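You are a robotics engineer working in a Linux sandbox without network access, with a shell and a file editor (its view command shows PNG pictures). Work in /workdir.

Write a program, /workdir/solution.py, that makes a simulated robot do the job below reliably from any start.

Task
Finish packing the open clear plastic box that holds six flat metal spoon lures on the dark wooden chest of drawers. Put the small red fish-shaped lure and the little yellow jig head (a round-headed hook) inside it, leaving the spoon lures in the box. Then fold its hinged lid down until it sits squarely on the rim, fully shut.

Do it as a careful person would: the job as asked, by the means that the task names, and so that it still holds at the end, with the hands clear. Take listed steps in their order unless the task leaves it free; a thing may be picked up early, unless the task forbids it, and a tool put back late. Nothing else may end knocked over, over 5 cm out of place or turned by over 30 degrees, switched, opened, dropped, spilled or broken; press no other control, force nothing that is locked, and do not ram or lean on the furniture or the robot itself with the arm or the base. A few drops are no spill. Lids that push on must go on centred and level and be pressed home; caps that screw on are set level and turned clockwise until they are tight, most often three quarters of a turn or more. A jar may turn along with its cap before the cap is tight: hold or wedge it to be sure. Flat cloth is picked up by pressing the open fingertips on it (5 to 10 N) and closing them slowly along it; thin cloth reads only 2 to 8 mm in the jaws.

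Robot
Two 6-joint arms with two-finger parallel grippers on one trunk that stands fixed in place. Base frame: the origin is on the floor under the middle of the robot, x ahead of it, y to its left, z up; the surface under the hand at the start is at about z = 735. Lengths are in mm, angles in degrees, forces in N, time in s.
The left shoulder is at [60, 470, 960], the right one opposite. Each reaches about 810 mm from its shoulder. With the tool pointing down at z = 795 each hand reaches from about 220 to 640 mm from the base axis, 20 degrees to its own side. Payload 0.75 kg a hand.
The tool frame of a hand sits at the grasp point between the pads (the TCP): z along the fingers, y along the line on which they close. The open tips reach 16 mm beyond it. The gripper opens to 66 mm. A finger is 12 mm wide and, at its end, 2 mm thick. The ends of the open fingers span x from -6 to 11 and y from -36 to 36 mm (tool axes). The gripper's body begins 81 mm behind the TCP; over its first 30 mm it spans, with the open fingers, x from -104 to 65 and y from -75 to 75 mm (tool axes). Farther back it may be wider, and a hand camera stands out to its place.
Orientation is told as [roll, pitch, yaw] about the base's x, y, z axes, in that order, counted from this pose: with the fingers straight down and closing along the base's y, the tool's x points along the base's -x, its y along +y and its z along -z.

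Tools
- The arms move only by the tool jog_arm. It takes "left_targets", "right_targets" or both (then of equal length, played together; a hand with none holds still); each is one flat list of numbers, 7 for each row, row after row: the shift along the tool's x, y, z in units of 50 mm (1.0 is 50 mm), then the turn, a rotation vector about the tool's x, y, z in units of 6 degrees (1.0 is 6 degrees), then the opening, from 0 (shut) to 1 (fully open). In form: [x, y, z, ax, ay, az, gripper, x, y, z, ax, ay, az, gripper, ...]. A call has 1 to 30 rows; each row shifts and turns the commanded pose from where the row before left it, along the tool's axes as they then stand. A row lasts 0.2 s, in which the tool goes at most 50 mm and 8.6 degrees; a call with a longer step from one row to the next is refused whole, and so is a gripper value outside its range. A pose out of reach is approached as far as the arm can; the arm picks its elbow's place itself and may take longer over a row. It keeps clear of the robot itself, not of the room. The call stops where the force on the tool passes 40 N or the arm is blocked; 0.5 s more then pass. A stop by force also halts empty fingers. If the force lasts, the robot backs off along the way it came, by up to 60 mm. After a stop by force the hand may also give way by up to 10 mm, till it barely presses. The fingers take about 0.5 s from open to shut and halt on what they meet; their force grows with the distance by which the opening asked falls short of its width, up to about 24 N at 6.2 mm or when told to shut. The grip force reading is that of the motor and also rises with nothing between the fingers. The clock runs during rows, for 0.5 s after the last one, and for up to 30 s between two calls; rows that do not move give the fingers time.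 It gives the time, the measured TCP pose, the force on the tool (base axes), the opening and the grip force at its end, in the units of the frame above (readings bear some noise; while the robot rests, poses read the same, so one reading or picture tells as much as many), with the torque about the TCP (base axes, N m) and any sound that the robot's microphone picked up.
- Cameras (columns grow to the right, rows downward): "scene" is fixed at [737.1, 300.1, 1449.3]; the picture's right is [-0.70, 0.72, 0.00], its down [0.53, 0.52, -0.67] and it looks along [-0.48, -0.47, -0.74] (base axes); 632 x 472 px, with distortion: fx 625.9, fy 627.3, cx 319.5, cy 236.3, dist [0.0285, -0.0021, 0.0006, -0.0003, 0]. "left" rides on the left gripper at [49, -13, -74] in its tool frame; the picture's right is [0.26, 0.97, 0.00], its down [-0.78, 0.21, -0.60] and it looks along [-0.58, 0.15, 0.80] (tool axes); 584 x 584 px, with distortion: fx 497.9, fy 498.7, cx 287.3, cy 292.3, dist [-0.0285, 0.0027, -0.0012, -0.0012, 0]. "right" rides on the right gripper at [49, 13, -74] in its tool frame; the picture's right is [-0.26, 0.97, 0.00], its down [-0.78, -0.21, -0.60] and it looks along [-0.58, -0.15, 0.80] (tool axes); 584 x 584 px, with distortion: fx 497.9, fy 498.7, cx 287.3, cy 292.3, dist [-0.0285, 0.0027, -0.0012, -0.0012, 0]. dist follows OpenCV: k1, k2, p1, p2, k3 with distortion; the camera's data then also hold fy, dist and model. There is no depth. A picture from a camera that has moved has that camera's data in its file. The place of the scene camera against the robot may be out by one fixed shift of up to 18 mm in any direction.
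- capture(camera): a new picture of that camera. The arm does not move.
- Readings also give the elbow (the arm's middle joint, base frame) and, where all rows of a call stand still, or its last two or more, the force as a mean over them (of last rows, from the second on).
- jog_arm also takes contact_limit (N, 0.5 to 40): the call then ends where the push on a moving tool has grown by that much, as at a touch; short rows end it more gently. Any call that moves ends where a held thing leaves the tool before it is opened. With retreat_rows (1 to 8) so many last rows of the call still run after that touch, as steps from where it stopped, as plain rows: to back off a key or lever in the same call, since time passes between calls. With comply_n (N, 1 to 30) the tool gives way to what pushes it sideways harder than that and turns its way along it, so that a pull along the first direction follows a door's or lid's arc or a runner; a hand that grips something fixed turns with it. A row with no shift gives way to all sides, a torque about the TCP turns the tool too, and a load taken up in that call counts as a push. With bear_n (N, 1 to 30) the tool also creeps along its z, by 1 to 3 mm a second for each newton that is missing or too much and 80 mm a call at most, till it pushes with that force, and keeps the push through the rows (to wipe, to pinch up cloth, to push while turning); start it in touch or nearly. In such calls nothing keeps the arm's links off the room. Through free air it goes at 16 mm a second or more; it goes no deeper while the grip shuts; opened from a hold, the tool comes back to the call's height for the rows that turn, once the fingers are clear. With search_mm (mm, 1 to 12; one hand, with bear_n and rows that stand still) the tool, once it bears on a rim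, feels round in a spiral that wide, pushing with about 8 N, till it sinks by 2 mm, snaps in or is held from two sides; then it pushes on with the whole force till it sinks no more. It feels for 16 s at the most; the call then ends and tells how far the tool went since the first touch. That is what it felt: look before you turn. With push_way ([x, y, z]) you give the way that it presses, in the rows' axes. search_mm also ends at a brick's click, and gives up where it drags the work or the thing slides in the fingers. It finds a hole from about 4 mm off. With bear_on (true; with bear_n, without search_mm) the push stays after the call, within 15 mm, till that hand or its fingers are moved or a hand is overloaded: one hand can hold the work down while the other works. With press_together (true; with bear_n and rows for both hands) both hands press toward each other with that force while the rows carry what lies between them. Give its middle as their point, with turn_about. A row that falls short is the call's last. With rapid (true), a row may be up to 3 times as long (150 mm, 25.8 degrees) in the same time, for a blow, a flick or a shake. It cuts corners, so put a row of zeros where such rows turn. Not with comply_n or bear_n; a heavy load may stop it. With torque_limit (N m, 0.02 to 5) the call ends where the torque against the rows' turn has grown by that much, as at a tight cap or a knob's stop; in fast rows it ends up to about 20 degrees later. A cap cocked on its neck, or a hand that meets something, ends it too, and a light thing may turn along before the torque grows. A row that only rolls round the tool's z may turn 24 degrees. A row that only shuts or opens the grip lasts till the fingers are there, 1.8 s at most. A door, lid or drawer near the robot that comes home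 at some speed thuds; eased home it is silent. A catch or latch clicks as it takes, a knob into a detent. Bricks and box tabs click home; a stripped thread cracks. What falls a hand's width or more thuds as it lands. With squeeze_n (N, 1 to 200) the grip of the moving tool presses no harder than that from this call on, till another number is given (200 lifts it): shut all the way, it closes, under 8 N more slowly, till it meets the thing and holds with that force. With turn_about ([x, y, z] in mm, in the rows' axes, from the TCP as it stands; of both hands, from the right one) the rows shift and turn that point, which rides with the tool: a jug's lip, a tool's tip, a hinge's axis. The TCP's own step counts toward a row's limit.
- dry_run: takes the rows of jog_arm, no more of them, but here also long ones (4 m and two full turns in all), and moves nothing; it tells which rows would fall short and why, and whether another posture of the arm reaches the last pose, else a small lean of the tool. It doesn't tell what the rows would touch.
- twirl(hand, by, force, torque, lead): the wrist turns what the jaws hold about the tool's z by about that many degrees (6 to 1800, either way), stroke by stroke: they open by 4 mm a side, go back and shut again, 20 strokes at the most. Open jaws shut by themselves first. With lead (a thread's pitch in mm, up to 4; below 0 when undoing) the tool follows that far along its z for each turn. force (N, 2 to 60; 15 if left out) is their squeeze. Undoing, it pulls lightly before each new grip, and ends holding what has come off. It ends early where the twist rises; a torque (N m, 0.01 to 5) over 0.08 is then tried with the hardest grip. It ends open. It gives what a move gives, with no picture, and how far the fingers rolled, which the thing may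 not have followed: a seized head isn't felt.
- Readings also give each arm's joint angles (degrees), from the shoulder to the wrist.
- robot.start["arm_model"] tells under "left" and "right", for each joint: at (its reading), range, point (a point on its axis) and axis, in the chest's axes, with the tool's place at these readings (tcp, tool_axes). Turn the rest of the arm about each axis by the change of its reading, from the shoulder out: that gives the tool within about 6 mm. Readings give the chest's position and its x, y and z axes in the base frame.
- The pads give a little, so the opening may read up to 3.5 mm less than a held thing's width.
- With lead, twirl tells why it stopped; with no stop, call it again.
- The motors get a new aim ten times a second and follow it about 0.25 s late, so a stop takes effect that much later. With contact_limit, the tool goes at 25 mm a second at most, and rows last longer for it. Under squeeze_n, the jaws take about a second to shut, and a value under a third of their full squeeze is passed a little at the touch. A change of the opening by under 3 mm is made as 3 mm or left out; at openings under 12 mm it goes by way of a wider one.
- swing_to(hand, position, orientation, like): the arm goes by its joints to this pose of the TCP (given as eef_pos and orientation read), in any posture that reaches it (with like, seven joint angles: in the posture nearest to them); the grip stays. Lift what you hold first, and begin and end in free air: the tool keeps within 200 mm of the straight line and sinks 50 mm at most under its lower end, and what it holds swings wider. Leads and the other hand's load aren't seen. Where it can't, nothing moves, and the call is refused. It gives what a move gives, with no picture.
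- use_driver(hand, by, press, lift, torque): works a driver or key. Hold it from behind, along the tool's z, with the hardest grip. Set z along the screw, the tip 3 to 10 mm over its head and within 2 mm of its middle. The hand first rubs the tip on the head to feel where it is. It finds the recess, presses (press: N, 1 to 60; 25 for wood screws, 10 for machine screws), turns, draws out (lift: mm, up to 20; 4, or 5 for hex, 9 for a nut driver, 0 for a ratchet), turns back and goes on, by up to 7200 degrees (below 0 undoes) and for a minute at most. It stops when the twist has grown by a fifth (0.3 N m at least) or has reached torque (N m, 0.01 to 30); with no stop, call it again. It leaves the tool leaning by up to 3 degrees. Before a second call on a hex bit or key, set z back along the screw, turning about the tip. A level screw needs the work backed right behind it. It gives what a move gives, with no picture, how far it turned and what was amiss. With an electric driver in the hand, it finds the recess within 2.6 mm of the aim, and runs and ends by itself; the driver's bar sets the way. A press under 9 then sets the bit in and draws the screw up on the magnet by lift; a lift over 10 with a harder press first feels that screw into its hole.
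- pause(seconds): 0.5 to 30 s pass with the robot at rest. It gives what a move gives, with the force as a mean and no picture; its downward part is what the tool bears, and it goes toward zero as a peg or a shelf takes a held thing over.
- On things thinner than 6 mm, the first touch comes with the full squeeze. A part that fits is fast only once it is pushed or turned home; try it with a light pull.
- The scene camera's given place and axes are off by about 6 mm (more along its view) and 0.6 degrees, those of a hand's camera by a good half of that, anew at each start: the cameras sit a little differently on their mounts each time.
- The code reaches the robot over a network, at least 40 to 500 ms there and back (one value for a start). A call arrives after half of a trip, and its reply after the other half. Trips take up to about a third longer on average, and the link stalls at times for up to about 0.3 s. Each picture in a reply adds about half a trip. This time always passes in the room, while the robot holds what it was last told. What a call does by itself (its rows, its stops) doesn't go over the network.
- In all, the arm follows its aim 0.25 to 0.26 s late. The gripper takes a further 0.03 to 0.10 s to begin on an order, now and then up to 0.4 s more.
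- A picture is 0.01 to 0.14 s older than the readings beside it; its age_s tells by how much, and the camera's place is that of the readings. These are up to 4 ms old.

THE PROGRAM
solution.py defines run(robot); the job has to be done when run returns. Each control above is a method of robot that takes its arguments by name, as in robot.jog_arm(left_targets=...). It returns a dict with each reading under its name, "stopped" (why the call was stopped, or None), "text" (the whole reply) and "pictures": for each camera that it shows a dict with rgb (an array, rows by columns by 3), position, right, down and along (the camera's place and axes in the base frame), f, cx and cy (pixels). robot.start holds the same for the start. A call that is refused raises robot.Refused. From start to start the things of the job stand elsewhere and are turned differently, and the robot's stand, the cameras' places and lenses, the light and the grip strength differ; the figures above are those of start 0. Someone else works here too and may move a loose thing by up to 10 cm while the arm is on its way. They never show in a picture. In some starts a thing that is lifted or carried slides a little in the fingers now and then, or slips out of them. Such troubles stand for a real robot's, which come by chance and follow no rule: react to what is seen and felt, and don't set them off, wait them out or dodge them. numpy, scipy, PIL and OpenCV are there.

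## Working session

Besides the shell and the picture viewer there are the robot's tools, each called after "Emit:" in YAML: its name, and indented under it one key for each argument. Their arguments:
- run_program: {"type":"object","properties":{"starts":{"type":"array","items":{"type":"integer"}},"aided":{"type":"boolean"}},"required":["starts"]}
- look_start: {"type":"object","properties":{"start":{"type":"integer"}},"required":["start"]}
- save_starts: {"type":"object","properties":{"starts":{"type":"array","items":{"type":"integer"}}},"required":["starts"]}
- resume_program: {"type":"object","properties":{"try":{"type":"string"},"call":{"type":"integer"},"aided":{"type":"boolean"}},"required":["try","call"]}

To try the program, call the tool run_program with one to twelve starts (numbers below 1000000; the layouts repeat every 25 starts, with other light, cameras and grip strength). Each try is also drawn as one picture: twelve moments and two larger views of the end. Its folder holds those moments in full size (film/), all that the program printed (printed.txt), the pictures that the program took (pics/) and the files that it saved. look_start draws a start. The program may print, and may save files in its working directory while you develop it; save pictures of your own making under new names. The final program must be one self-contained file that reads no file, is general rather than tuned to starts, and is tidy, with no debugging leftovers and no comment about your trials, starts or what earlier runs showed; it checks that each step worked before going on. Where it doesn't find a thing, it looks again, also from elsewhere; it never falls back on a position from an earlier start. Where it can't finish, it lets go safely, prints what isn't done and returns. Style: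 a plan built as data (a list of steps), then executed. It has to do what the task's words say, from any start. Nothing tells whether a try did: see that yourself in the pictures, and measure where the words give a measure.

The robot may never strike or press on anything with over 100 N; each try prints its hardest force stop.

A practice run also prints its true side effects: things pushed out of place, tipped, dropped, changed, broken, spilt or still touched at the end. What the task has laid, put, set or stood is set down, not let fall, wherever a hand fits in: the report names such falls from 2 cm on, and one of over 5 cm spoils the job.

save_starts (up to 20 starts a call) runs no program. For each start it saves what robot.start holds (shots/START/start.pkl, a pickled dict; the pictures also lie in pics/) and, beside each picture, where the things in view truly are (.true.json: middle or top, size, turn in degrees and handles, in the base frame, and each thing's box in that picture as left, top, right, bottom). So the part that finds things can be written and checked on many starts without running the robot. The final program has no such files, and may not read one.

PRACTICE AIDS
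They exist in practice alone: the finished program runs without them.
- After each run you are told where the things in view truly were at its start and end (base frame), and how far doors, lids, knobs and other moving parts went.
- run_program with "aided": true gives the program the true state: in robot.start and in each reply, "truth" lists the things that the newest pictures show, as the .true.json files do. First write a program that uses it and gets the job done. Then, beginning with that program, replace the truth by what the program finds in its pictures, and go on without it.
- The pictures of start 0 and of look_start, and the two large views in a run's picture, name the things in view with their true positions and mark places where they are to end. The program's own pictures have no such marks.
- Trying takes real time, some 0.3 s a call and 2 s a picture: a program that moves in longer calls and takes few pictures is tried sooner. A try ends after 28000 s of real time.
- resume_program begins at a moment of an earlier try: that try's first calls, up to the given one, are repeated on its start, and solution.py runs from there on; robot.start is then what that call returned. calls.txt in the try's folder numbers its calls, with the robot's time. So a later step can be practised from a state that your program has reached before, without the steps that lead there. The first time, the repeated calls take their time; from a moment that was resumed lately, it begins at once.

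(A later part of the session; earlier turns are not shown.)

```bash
    paper = np.percentile(green[20:41, 20:41], 75)
    other = cv2.morphologyEx((shown & (green < paper - 0.09) & (paper > 0.54)).astype(np.uint8), cv2.MORPH_OPEN,
                             np.ones((5, 5), np.uint8)) > 0
    return spots[other], np.where((g < 90) & (r < 1.15 * g), 1.0, 0.3)[other]
E
cat > src/h_plan.py <<'E'


PAD = np.array([3.3, 0.0, 8.5])  # where a lure's axis should lie between the fingertips (tool frame)
FINGERTIP = np.array([3.8, 0.0, 16.0])
HOVER = 70.0  # a grasp is approached from this far back along the fingers
CARRY_LEVEL, RELEASE_LEVEL, CLUTTER_LEVEL = 72.0, 10.0, 42.0  # heights of the hand's lowest point over the table


def cheapest(options, judge):
    """The result with the least cost of (base cost, option) pairs; judge gives (extra cost, result) or None."""
    best = (np.inf, None)
    for cost, option in sorted(options, key=lambda pair: pair[0]):
        if cost >= best[0]:
            break
        verdict = judge(option, best[0] - cost)
        if verdict and cost + verdict[0] < best[0]:
            best = cost + verdict[0], verdict[1]
    return best[1]


def crowding(room):
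    """Cost of a clearance: nothing when there is room to spare, and forbidding when over 3 mm of the berth is lost."""
    return max(0.0, 6 - room) + 6 * max(0.0, -room) if room > -3 else np.inf


def plan_view(arm, box, target, distance, yaw):
    """Joint angles from which the hand's camera sees the target from about that distance and heading."""
    hand = hand_points(FULL_WIDTH)

    def judge(option, _):
        turn, pitch, roll, extra = option
        axes = tool_axes(yaw + turn, pitch, roll)
        place = target - axes @ (arm.mount[0] + (distance + extra) * arm.mount[1] @ unit([0, -0.18, 1]))
        angles = arm.solve(place, axes) if box is None or box.room(place, axes, hand) > 10 else None
        return None if angles is None else (0, angles)

    options = itertools.product((0, -20, 20, -40, 40), (0, 10, 20, -10), (0, -10, 10, -20, 20), (0, 40, 80))
    return cheapest([(np.abs(option) @ [0.3, 1, 1, 0.2], option) for option in options], judge)


def grip_place(lure, sight, axes, opening):
    """Tool place at which the lure lies between the pads, with no fingertip much below what the lure lies on."""
    tips = finger_points(opening)[0]
    lowest = (np.vstack([tips, tips * [1, -1, 1]]) - PAD) @ axes[2]
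    back = max(0.0, -lowest.min() - lure.radius - 1.8)
    return sight["place"] - axes @ (PAD + [0, 0, back]), back


def plan_grip(arm, box, lure, sight, clutter):
    """Tool axes for taking the lure across its axis, clear of the box and of what lies round it."""
    hand, fingers = hand_points(lure.opening), hand_points(lure.opening)[0][:120]
    spots, weights = clutter

    def judge(axes, budget):
        place, back = grip_place(lure, sight, axes, lure.opening)
        cost = 4 * back + crowding(min(box.room(place - gap * axes[:, 2], axes, hand) for gap in (0, 35, HOVER)))
        if len(spots):
            low = place + fingers @ axes.T
            gaps = np.linalg.norm(spots[:, None, :2] - low[low[:, 2] < TABLE + 36, :2], axis=2).min(1)
            cost += 0.03 * weights @ np.maximum(0, 10 - gaps)
        if cost >= budget or back > 4 or any(arm.solve(place - gap * axes[:, 2], axes) is None for gap in (-3, HOVER + 10)):
            return None
        return cost, axes

    outward, options = azimuth(sight["place"] - arm.shoulder), []
    for flip, slant, pitch, roll in itertools.product((0, 180), np.linspace(-lure.slant, lure.slant, 7),
                                                      range(-15, 31, 5), range(-15, 16, 5)):
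        yaw = sight["yaw"] + flip + slant
        cost = 12 * (slant / lure.slant) ** 2 + 0.5 * abs(pitch) + abs(roll) + 0.04 * abs(wrap(yaw - outward))
        options.append((cost, tool_axes(yaw, pitch, roll)))
    return cheapest(options, judge)


def lowest_point(axes, points):
    return float((points @ axes[2]).min())


def plan_release(arm, box, body, opening):
    """Tool pose (box frame) at which the held body lies just over the spoons, level and in their gap if possible."""
    hand, options = hand_points(opening, arm.load), []
    middle, long_axis = body.mean(0), body[-1] - body[0]
    spots = np.array(list(itertools.product(range(-42, 29, 7), range(-30, 64, 10), [0])), float)
    for yaw, pitch, roll in itertools.product(range(-180, 180, 15), range(-10, 41, 10), range(-20, 21, 10)):
        axes = tool_axes(yaw, pitch, roll)
        lying = body @ axes.T
        height = RELEASE_LEVEL - min(lying[:, 2].min(), lowest_point(axes, hand[0][:120]))
        places = spots + np.r_[-(axes @ middle)[:2], height]
        wrists = box.world(places - WRIST_LENGTH * axes[:, 2])
        turn = abs(wrap(yaw + box.yaw - azimuth(box.origin - arm.shoulder)))
        over_spoons = np.clip(np.abs(places[:, 1:2] + lying[::8, 1] - 3) - 13, 0, 10).mean(1)
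        fall = height + lying[:, 2].mean() - RELEASE_LEVEL - 8
        costs = 0.2 * abs(pitch) + 0.5 * abs(roll) + 0.03 * turn + 1.5 * over_spoons + 1.5 * fall
        options += [(cost, (place, axes)) for cost, place, wrist in zip(costs, places, wrists)
                    if np.linalg.norm(wrist - arm.shoulder) < WRIST_REACH - 6]

    def judge(option, budget):
        place, axes, lift = box.world(option[0]), box.axes @ option[1], (CARRY_LEVEL - RELEASE_LEVEL) * UP
        cost = crowding(box.room(place, axes, hand))
        if cost < budget:
            cost = max(cost, *(crowding(box.room(place + share * lift, axes, hand)) for share in (0.33, 0.67, 1)))
        if cost >= budget or arm.solve(place, axes) is None or arm.solve(place + lift, axes) is None:
            return None
        return cost, option

    return cheapest(options, judge)


def raised(arm, place, axes, height):
    """Joint angles for a pose lifted to a height, drawn in toward the shoulder as far as the reach demands."""
    inward = unit((arm.shoulder - place) * [1, 1, 0])
    for pull in range(0, 121, 10):
        angles = arm.solve(np.r_[place[:2], max(height, place[2])] + pull * inward, axes)
        if angles is not None:
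            return angles
    return None


def plan_route(arm, box, goal, lid=True):
    """Joint goals that lead to the goal clear of the box and above what lies on the table, as low as may be."""
    hand = hand_points(max(arm.width, arm.opening), arm.load)
    (a, a_axes), (b, b_axes) = arm.pose(), arm.pose(goal)

    def room(angles):
        place, axes = arm.pose(angles)
        over_table = place[2] + lowest_point(axes, hand[0]) - TABLE - CLUTTER_LEVEL
        return min(over_table, box.room(place, axes, hand, lid), 4.0)

    needed, best = min(room(arm.angles), room(goal)) - 1.5, (-np.inf, None)
    for lift in (0, 30, 60, 100, 150, 200):
        height = min(a[2], b[2]) + lift
        up, over = raised(arm, a, a_axes, height), raised(arm, b, b_axes, height)
        for vias in ([up, over], [up, raised(arm, a, b_axes, height), over], [up, raised(arm, b, a_axes, height), over]):
            if any(via is None for via in vias):
                continue
            route = [arm.angles] + vias + [goal]
            least = min(room(angles) for p, q in zip(route, route[1:])
                        for angles in np.linspace(p, q, int(np.abs(q - p) @ [0.9, 0.9, 0.7, 0.3, 0.3, 0.2]) + 2))
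            best = max(best, (least, route[1:]), key=lambda pair: pair[0])
            if least >= needed:
                return route[1:]
    if best[0] < needed - 8:
        raise Trouble(f"no clear way for the {arm.hand} hand")
    return best[1]


def plan_touch(arm, box, point):
    """Joint angles that put the shut fingertips at a point of the box's frame, as upright as the reach allows."""
    point = box.world(point)
    tipping = np.cross(unit((point - arm.shoulder) * [1, 1, 0]), UP)
    for lean in range(0, 46):
        axes = rot(lean * tipping) @ tool_axes(box.yaw)
        angles = arm.solve(point - axes @ FINGERTIP, axes)
        if angles is not None:
            return angles
    raise Trouble("the lid is out of reach")
E
cat > src/i_job.py <<'E'


class Job:
    """What is known of the scene, and the actions that the plan is made of."""

    def __init__(self, robot):
        self.robot = robot
        self.arms = {hand: Arm(robot, hand) for hand in ("left", "right")}
        self.box, self.last_seen, self.grips, self.released = None, {}, {}, set()

    # Moving about

    def move(self, arm, goal, stride=35.0):
        """Takes an arm to joint angles by a clear way, with the other arm out of it."""
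        if goal is None:
            raise Trouble(f"the {arm.hand} hand cannot reach where it has to go")
        for other in self.arms.values():
            if other is not arm and other.pose()[0][1] * other.side < 300:
                self.park(other)
        arm.travel(plan_route(arm, self.box, goal) if self.box else [goal], stride)

    def park(self, arm):
        goal = arm.solve(np.array([300, 350 * arm.side, TABLE + 290]), tool_axes(0))
        arm.travel(plan_route(arm, self.box, goal) if self.box else [goal], 40)

    def withdraw(self, arm, level=CARRY_LEVEL):
        """Lifts a hand straight up until its lowest point is at the level."""
        place, axes = arm.pose()
        height = TABLE + level - lowest_point(axes, hand_points(arm.width, arm.load)[0][:120])
        goal = raised(arm, place, axes, height)
        if goal is not None and height > place[2] + 3:
            arm.travel([goal], 20)
        if not arm.in_step:
            arm.take_over()

    def nearer_arms(self, place):
        """The arms in the order in which they suit a place: the one on its side of the box first."""
        return sorted(self.arms.values(), key=lambda arm: -arm.side * (place[1] - self.box.origin[1]))

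    def scene(self):
        return View(self.robot.capture(camera="scene")["pictures"]["scene"])

    # Looking

    def calibrate(self, hand):
        """Finds where the camera sits on the hand, from its own fingers against the wall."""
        arm = self.arms[hand]
        arm.take_over()
        for yaw, pitch in ((0, 50), (25 * arm.side, 40), (0, 25)):
            arm.travel([arm.solve(np.array([300, 210 * arm.side, TABLE + 315]), tool_axes(yaw, pitch))], 40)
            shots = []
            for opening in (FULL_WIDTH / 2, FULL_WIDTH):
                arm.set_jaws(opening)
                shots.append((arm.look(), opening))
            mount = fit_mount(shots, *arm.mount)
            if mount:
                arm.mount = mount
                return self.park(arm)
        raise Trouble("the fingers do not show plainly")

    def view_box(self, arm):
        """Looks into the open box; gives the view and the fit of the box in it."""
        for turn, distance in ((-20, 340), (0, 380), (-40, 320)):
            goal = plan_view(arm, self.box, self.box.world([15, 0, 25]), distance, self.box.yaw + turn * arm.side)
            self.move(arm, goal)
            view = arm.look()
            guess = find_spoons(view)
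            fit = guess and fit_box(view, guess, np.arange(40, 113, 2.0), (80, 10, 4, 20))
            if fit:
                return view, fit
            if guess:
                self.box.origin = guess["origin"]
        raise Trouble("the open box does not show")

    def follow_box(self, view, fit):
        """Takes over the box's place from a fit."""
        self.box.yaw = wrap(rotvec(view.axes @ fit["camera"].axes.T)[2])
        self.box.origin = np.r_[(view.place - self.box.axes @ fit["camera"].place)[:2], TABLE]
        self.box.angle = fit["angle"]

    def find_box(self):
        """Finds the box, and learns from it how far each hand's true pose is from its readings."""
        def glances():
            yield from (View(self.robot.start["pictures"][camera]) for camera in ("right", "left") if self.box is None)
            for x, y in ((450, -80), (450, 80), (450, -240), (450, 240), (350, -80), (350, 80)):
                arm = self.arms["left" if y > 0 else "right"]
                self.move(arm, plan_view(arm, None, np.array([x, y, TABLE]), 400, 0))
                yield arm.look()

        overview = find_spoons(self.scene()) or find_spoons(View(self.robot.start["pictures"]["scene"]))
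        guess = overview or next(filter(None, map(find_spoons, glances())), None)
        if guess is None:
            raise Trouble("no box with spoon lures shows")
        self.box = Box(guess["origin"], guess["yaw"], 100.0)
        fits, yaws = {}, [overview["yaw"]] * 8 if overview else []
        for arm in (self.arms["right"], self.arms["left"]):
            fits[arm] = view, fit = self.view_box(arm)
            self.follow_box(view, fit)
            yaws.append(self.box.yaw)
        self.box.yaw = azimuth(sum(map(heading, yaws)))
        for arm, (view, fit) in fits.items():
            twist = self.box.axes @ fit["camera"].axes @ view.axes.T
            lever = view.axes @ arm.mount[1].T @ arm.mount[0]
            camera = view.place - lever + twist @ lever
            arm.twist, arm.rise = twist @ arm.twist, arm.rise + TABLE + fit["camera"].place[2] - camera[2]
            self.box.origin = np.r_[(camera - self.box.axes @ fit["camera"].place)[:2], TABLE]

    def sights(self, view, lure, doubt=4.0):
        """What the view shows of the lure round the box."""
        return [sight for sight in find_lure(view, lure, TABLE + lure.radius + 2, doubt)
                if sight["miss"] < 1.2 and np.linalg.norm(sight["place"] - self.box.origin) < 400]

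    def in_box(self, sight):
        return np.all(np.abs(self.box.local(sight["place"])[:2]) < BOX_HALF - BOX_WALL)

    def search(self, lure):
        """Finds the lure with a hand's camera; gives the arm, the view and the sighting."""
        def spots():
            if lure in self.last_seen:
                yield self.last_seen.pop(lure), 250
            yield from ((sight["place"], 250) for sight in self.sights(self.scene(), lure, 8.0)[:2])
            for x, y in ((-10, 170), (-70, -200), (-60, 0), (70, 170), (-60, -290), (20, -170), (-70, 200)):
                yield self.box.world([x, y, 0]), 330

        for spot, distance in spots():
            arm = self.nearer_arms(spot)[0]
            for _ in range(3):
                self.move(arm, plan_view(arm, self.box, spot, distance, self.box.yaw - 15 * arm.side))
                view = arm.look()
                sights = self.sights(view, lure)
                if not sights:
                    break
                sight = sights[0]
                near = distance < 300 and np.linalg.norm(sight["place"] - spot) < 60
                if near and sight["whole"] and sight["plain"] > 0.45 or self.in_box(sight):
                    return arm, view, sight
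                if near and sight["whole"] and distance < 240:
                    return arm, view, sight
                spot, distance = sight["place"], 210 if near else 250
        raise Trouble(f"the {lure.name} does not show")

    # Packing

    def holder(self, lure):
        """The arm that has the lure in its jaws, if any."""
        for arm in self.arms.values():
            if arm in self.grips and self.grips[arm][0] is lure:
                if arm.opening == 0 and 2 * lure.radius - 6.5 < arm.width < 2 * lure.radius + 4:
                    return arm
                del self.grips[arm]
                arm.load = np.zeros((0, 3))
                self.last_seen[lure] = np.r_[arm.pose()[0][:2], TABLE]
                arm.set_jaws(lure.opening)
        return None

    def track(self, arm, lure, sight):
        """Looks at the lure again from close by."""
        found = [s for s in find_lure(arm.look(), lure, sight["place"][2], 2.5) if s["miss"] < 1.6]
        if not found:
            raise Trouble(f"the {lure.name} is out of sight")
        fresh = min(found, key=lambda s: np.linalg.norm(s["place"] - sight["place"]))
        self.last_seen[lure] = fresh["place"]
        if fresh["plain"] < 0.5:
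            fresh["yaw"] = sight["yaw"]
        if np.linalg.norm(fresh["place"] - sight["place"]) > 18 or abs(wrap(fresh["yaw"] - sight["yaw"])) > 14:
            raise Trouble(f"the {lure.name} is not where it was")
        return fresh

    def pick(self, lure):
        if self.holder(lure):
            return
        arm, view, sight = self.search(lure)
        self.last_seen[lure] = sight["place"]
        if self.in_box(sight):
            return
        self.released.discard(lure)
        axes = plan_grip(arm, self.box, lure, sight, find_clutter(view, sight["place"]))
        if axes is None:
            raise Trouble(f"no clear grip on the {lure.name}")

        def goal(gap):
            angles = arm.solve(grip_place(lure, sight, axes, lure.opening)[0] - gap * axes[:, 2], axes)
            if angles is None:
                raise Trouble(f"the {lure.name} is out of reach")
            return angles

        arm.opening = lure.opening
        self.move(arm, goal(HOVER))
        sight = self.track(arm, lure, sight)
        arm.settle(goal(32), 3.0)
        sight = self.track(arm, lure, sight)
        for _ in range(6):
            arm.settle(goal(9), 1.5, 10)
            arm.travel([goal(0)], 6, learn=False)
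            sight = self.track(arm, lure, sight)
            place, now = arm.pose()
            off = (sight["place"] - place) @ now - PAD
            if abs(off[0]) < 0.5 * lure.radius and abs(off[1]) < 5 and off[2] < 0.3 * lure.radius + 2:
                break
        else:
            raise Trouble(f"the fingers do not come to the {lure.name}")
        turn = now.T @ rot([0, 0, sight["yaw"]])
        centre = (off + PAD) * [1, 0, 1]
        self.grips[arm], arm.load = (lure, centre + lure.body @ turn.T), centre + lure.hull @ turn.T
        arm.set_jaws(0.0)
        if self.holder(lure):
            arm.travel([goal(25)], 8, learn=False)
            self.withdraw(arm)
        if not self.holder(lure):
            raise Trouble(f"the {lure.name} is not in the jaws")

    def put(self, lure):
        arm = self.holder(lure)
        if arm is None:
            return
        box, opening = self.box, 2 * lure.radius + 7
        for _ in range(3):
            plan = plan_release(arm, box, self.grips[arm][1], opening)
            if plan is None:
                raise Trouble(f"no room for the {lure.name} within reach")
            place, axes = plan
            self.move(arm, arm.solve(box.world(place + (CARRY_LEVEL - RELEASE_LEVEL) * UP), box.axes @ axes), 25)
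            seen = find_spoons(arm.look())
            if seen is None:
                break
            before = box.world(place)
            box.origin, box.yaw = seen["origin"], seen["yaw"]
            if np.linalg.norm(box.world(place) - before) < 12:
                break
        for lift, tolerance in ((CARRY_LEVEL - RELEASE_LEVEL - 8, 3.0), (10, 2.5), (0, 2.5)):
            goal = arm.solve(box.world(place + lift * UP), box.axes @ axes)
            if goal is None or not self.holder(lure):
                raise Trouble(f"the {lure.name} did not get into the box")
            arm.settle(goal, tolerance, 12, tries=3)
        if arm.pose()[0][2] > TABLE + place[2] + 8 or not self.holder(lure):
            raise Trouble(f"the {lure.name} did not get down to the box's floor")
        arm.set_jaws(opening)
        del self.grips[arm]
        arm.load = np.zeros((0, 3))
        self.released.add(lure)
        self.last_seen[lure] = box.world(place * [1, 1, 0])
        self.withdraw(arm)

    def check_packed(self, lure):
        """Sees the lure lie in the box, with the hand that works there next."""
        arm = self.arms["right" if self.box.origin[1] < 0 else "left"]
        for other in self.arms.values():
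            other.opening = FULL_WIDTH
        view, fit = self.view_box(arm)
        self.follow_box(view, fit)
        sights = [s for s in find_lure(view, lure, TABLE + 6 + lure.radius, 4.0) if s["miss"] < 1.6 and self.in_box(s)]
        sight = sights[0] if sights else self.search(lure)[2]
        self.last_seen[lure] = sight["place"]
        if not self.in_box(sight):
            raise Trouble(f"the {lure.name} lies outside the box")
        self.box.packed[lure] = self.box.local(sight["place"] + lure.body @ rot([0, 0, sight["yaw"]]).T)

    # Shutting

    def fold_lid(self):
        """Reaches over the lid with shut fingers and draws it down along its arc."""
        box, arm = self.box, self.arms["right" if self.box.origin[1] < 0 else "left"]
        if box.angle < 20:
            return
        side = 40.0 * arm.side
        behind = on_lid([LID_SPAN[1] - 12, side, 28], box.angle)
        arm.opening = 0.0
        self.move(arm, plan_touch(arm, box, np.r_[behind[:2], HINGE[2] + TAB_END + 25]))
        arc = [on_lid([110 + angle / 12, side * min(1, angle / 60), 8 + angle / 25], angle)
               for angle in np.linspace(box.angle - 5, 8, 16)]
        arm.heard.clear()
        arm.travel([plan_touch(arm, box, point) for point in [behind] + arc], 9)
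        box.angle = 3.0

    def press_lid(self):
        """Presses on the lid behind its tab, a little harder each time, until the catch clicks."""
        box, arm = self.box, self.arms["right" if self.box.origin[1] < 0 else "left"]
        spot = on_lid([116, 0, 0], 0)
        arm.opening = 0.0
        arm.settle(plan_touch(arm, box, spot + 24 * UP), 2.5)
        goal = plan_touch(arm, box, spot + 10 * UP)
        arm.travel([goal], 8, learn=False)
        place, axes = arm.pose(arm.command)
        for depth in np.arange(4, 45, 3.0):
            if "click" in " ".join(arm.heard) or arm.force[2] > 32:
                break
            jacobian = arm.chain.forward(arm.command)[2]
            arm.play([arm.command + np.linalg.solve(jacobian, [0, 0, -3.0, 0, 0, 0])] * 2)
        arm.travel([plan_touch(arm, box, spot + 60 * UP)], 15, learn=False)
        if "click" not in " ".join(arm.heard):
            raise Trouble("the catch did not click")
        box.angle = 0.0

    def check_shut(self):
        box, arm = self.box, self.arms["right" if self.box.origin[1] < 0 else "left"]
        arm.opening = FULL_WIDTH
        self.move(arm, plan_view(arm, box, box.world([-10, 0, 50]), 260, box.yaw))
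        arm.look()

    def clear_hands(self):
        for arm in self.arms.values():
            self.withdraw(arm)
            arm.opening = FULL_WIDTH
            self.park(arm)

    def recover(self):
        for arm in self.arms.values():
            self.withdraw(arm)


# Each step: what it is for, how often it may be tried, and its actions; an action raises Trouble if its check fails.
PLAN = [
    ("measure the left hand's camera", 2, [(Job.calibrate, "left")]),
    ("measure the right hand's camera", 2, [(Job.calibrate, "right")]),
    ("find the box", 3, [(Job.find_box,)]),
    ("put the red lure into the box", 8, [(Job.pick, CRANKBAIT), (Job.put, CRANKBAIT), (Job.check_packed, CRANKBAIT)]),
    ("put the jig head into the box", 8, [(Job.pick, JIG), (Job.put, JIG), (Job.check_packed, JIG)]),
    ("shut the lid", 3, [(Job.fold_lid,), (Job.press_lid,), (Job.check_shut,)]),
    ("take the hands away", 2, [(Job.clear_hands,)]),
]


def attempt(job, aim, tries, actions):
    for _ in range(tries):
        try:
            for action, *arguments in actions:
                action(job, *arguments)
            return True
        except (Trouble, job.robot.Refused) as trouble:
            print(f"{aim}: {trouble}")
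            job.recover()
    return False


def run(robot):
    job = Job(robot)
    for number, (aim, tries, actions) in enumerate(PLAN):
        if not attempt(job, aim, tries, actions):
            print("Not done:", "; ".join(step[0] for step in PLAN[number:]))
            return
    print("Done: both lures are in the box and its lid is shut.")
E
python - <<'E'
s=open('/workdir/src/f_lure.py').read()
s=s.replace("        self.wire = np.array(wire, float)\n","        self.wire, self.opening = np.array(wire, float), 2 * self.radius + 17\n")
open('/workdir/src/f_lure.py','w').write(s)
E
cat > dev/spy.py <<'E'


import pickle, sys, time
class Spy:
    def __init__(s,robot): s._r=robot; s.log=[dict(kind='start',r=robot.start,tag='')]; s.start=robot.start; s.Refused=robot.Refused
    def __getattr__(s,n):
        def f(**k):
            r=getattr(s._r,n)(**k); fr=sys._getframe(1); names=[]; job=None; loc={}
            while fr:
                me=fr.f_locals.get('self')
                if isinstance(me,Job):
                    job=me; names.append(fr.f_code.co_name)
                    for key in ('lure','sight','off','plan'):
                        if key in fr.f_locals and key not in loc: loc[key]=fr.f_locals[key].name if key=='lure' else fr.f_locals[key]
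                if isinstance(me,Arm) and fr.f_code.co_name=='travel': loc['want']=fr.f_locals.get('here'); loc['ways']=fr.f_locals.get('ways'); loc['learn']=fr.f_locals.get('learn')
                fr=fr.f_back
            r2={a:b for a,b in r.items() if a!='arm_model'}
            s.log.append(dict(kind=n,args=k,r=r2,tag=names[-1] if names else '',stack=names[::-1],loc=loc,cpu=time.process_time(),box=job and job.box and (job.box.origin.copy(),job.box.yaw,job.box.angle),
                arms={h:dict(cmd=a.command.copy(),q=a.angles.copy(),width=a.width,mount=a.mount,twist=a.twist,rise=a.rise,learned=dict(a.learned)) for h,a in job.arms.items()} if job else {})); return r
        return f
_run=run
def run(robot):
    robot=Spy(robot)
    try: _run(robot)
    finally: pickle.dump(robot.log,open('log.pkl','wb'))
E
cat > build.sh <<'E'
#!/bin/sh
cd /workdir; cat src/[a-w]_*.py > solution.py
[ "$1" = final ] || cat dev/spy.py >> solution.py
python -c "import ast;ast.parse(open('solution.py').read())"; wc -l solution.py
E
chmod +x build.sh; ./build.sh
cat > dev/p1.py <<'E'
exec(open('/workdir/dev/lib.py').read())
import time
class Fake:
    def __init__(s,st): s.start=st
def desc(R):
    z=R[:,2]; return 'yaw %4d lean %2d'%(azimuth(-R[:,0]),np.degrees(np.arccos(-z[2])))
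for s in range(25):
    T=truth(s); job=Job(Fake(start(s))); c=T['clear lure box']['centre']; box=Box([c[0],c[1],735],10,100); out=f'{s} {c[:2]}'
    for lure,name,h in ((CRANKBAIT,'red crankbait','left'),(JIG,'yellow jig head','right')):
        arm=job.arms[h]; t=T[name]; sight=dict(place=np.array(t['centre'])+rot([0,0,t['yaw']])@([-8,0,0] if lure is CRANKBAIT else [-14,-4,1]),yaw=t['yaw'])
        t0=time.time(); R=plan_grip(arm,box,lure,sight,(np.zeros((0,3)),np.zeros(0))); t1=time.time()
        if R is None: out+=' NOGRIP'; continue
        p,back=grip_place(lure,sight,R,lure.opening); turn=R.T@rot([0,0,sight['yaw']]); body=PAD+lure.body@turn.T; arm.load=PAD+lure.hull@turn.T
        P=plan_release(arm,box,body,2*lure.radius+7); t2=time.time()
        if P is None: out+=' NOREL'; continue
        arm.angles=raised(arm,p,R,735+88); arm.width=arm.opening=2*lure.radius
        route=plan_route(arm,box,arm.solve(box.world(P[0]+62*UP),box.axes@P[1])); t3=time.time()
        out+=' | %s r%.0f -> %s %s r%.0f top %d (%.1f %.1f %.1f)'%(desc(R),box.room(p,R,hand_points(lure.opening)),np.round(P[0]).astype(int),desc(P[1]),box.room(box.world(P[0]),box.axes@P[1],hand_points(2*lure.radius+7,arm.load)),max(arm.pose(q)[0][2] for q in route)-735,t1-t0,t2-t1,t3-t2)
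        box.packed[lure]=P[0]+body@P[1].T-[0,0,5]
    print(out)
E
python dev/p1.py
```

```text
1195 solution.py
0 [485.0, -90.0] NOREL | yaw   48 lean  0 r8 -> [-24   0  26] yaw -180 lean  0 r9 top 88 (0.0 0.6 0.1)
1 [385.0, -90.0] | yaw   19 lean  0 r6 -> [ 1  3 30] yaw -161 lean 22 r1 top 117 (0.0 1.7 0.3) | yaw   59 lean  0 r3 -> [-21 -27  26] yaw   89 lean  0 r-1 top 88 (0.0 22.5 0.0)
2 [485.0, -90.0] NOREL | yaw   49 lean  0 r70 -> [-12   0  26] yaw -180 lean  9 r10 top 88 (0.0 1.1 0.1)
3 [385.0, -90.0] | yaw    5 lean  7 r2 -> [ 1  4 30] yaw -161 lean 22 r1 top 187 (0.2 1.8 0.8) | yaw   57 lean  0 r6 -> [-21 -27  26] yaw   89 lean  0 r-1 top 88 (0.0 25.8 0.1)
4 [485.0, -90.0] | yaw -148 lean  5 r2 -> [-6 26 39] yaw  -75 lean 29 r-2 top 117 (0.2 2.5 0.2) | yaw  112 lean  0 r55 -> [-17 -30  26] yaw -180 lean  0 r1 top 87 (0.0 12.0 0.1)
5 [435.0, -90.0] | yaw  -13 lean  4 r7 -> [ 4 29 30] yaw   71 lean 22 r1 top 117 (0.0 3.0 0.3) | yaw   98 lean  0 r42 -> [-17 -30  26] yaw -180 lean  0 r2 top 87 (0.0 15.2 0.1)
6 [435.0, -140.0] NOREL | yaw  -12 lean  0 r36 -> [-24   0  26] yaw -180 lean  0 r9 top 87 (0.0 0.8 0.1)
7 [435.0, -90.0] | yaw   13 lean  0 r10 -> [ 4 29 30] yaw   71 lean 22 r1 top 117 (0.0 3.2 0.3) | yaw  -59 lean  0 r57 -> [-17 -30  26] yaw -180 lean  0 r2 top 87 (0.0 15.0 0.1)
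8 [435.0, -90.0] | yaw  141 lean  9 r10 -> [ 1 22 30] yaw -161 lean 22 r0 top 118 (0.4 1.7 0.3) | yaw   86 lean  0 r42 -> [-21  -7  26] yaw   89 lean  0 r-1 top 88 (0.0 6.1 0.1)
9 [435.0, -90.0] | yaw  166 lean  4 r7 -> [ 4 29 30] yaw   71 lean 22 r1 top 92 (0.1 2.8 0.2) | yaw  -12 lean  0 r9 -> [-17 -30  26] yaw -180 lean  0 r3 top 88 (0.0 13.8 0.1)
10 [435.0, -90.0] | yaw  -93 lean  0 r7 -> [-18  12  30] yaw -176 lean 22 r-0 top 117 (0.0 2.4 0.4) | yaw  -64 lean  0 r55 -> [-17 -30  26] yaw -180 lean  0 r2 top 87 (0.0 15.3 0.1)
11 [385.0, -90.0] | yaw  -71 lean  0 r23 -> [ 1  3 30] yaw -161 lean 22 r1 top 92 (0.0 1.8 0.2) | yaw   82 lean  0 r53 -> [-21  43  26] yaw   89 lean  0 r-1 top 118 (0.0 23.6 0.5)
12 [435.0, -90.0] | yaw -116 lean  0 r43 -> [ 4 29 30] yaw   71 lean 22 r1 top 92 (0.0 3.1 0.2) | yaw   53 lean  0 r45 -> [-24 -30  26] yaw -180 lean  0 r4 top 88 (0.0 11.8 0.1)/workdir/dev/p1.py:6: RuntimeWarning: invalid value encountered in arccos
  z=R[:,2]; return 'yaw %4d lean %2d'%(azimuth(-R[:,0]),np.degrees(np.arccos(-z[2])))
Traceback (most recent call last):
  File "/workdir/dev/p1.py", line 18, in <module>
    out+=' | %s r%.0f -> %s %s r%.0f top %d (%.1f %.1f %.1f)'%(desc(R),box.room(p,R,hand_points(lure.opening)),np.round(P[0]).astype(int),desc(P[1]),box.room(box.world(P[0]),box.axes@P[1],hand_points(2*lure.radius+7,arm.load)),max(arm.pose(q)[0][2] for q in route)-735,t1-t0,t2-t1,t3-t2)
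                                                               ~~~~^^^
  File "/workdir/dev/p1.py", line 6, in desc
    z=R[:,2]; return 'yaw %4d lean %2d'%(azimuth(-R[:,0]),np.degrees(np.arccos(-z[2])))
                     ~~~~~~~~~~~~~~~~~~^~~~~~~~~~~~~~~~~~~~~~~~~~~~~~~~~~~~~~~~~~~~~~~~
ValueError: cannot convert float NaN to integer
```

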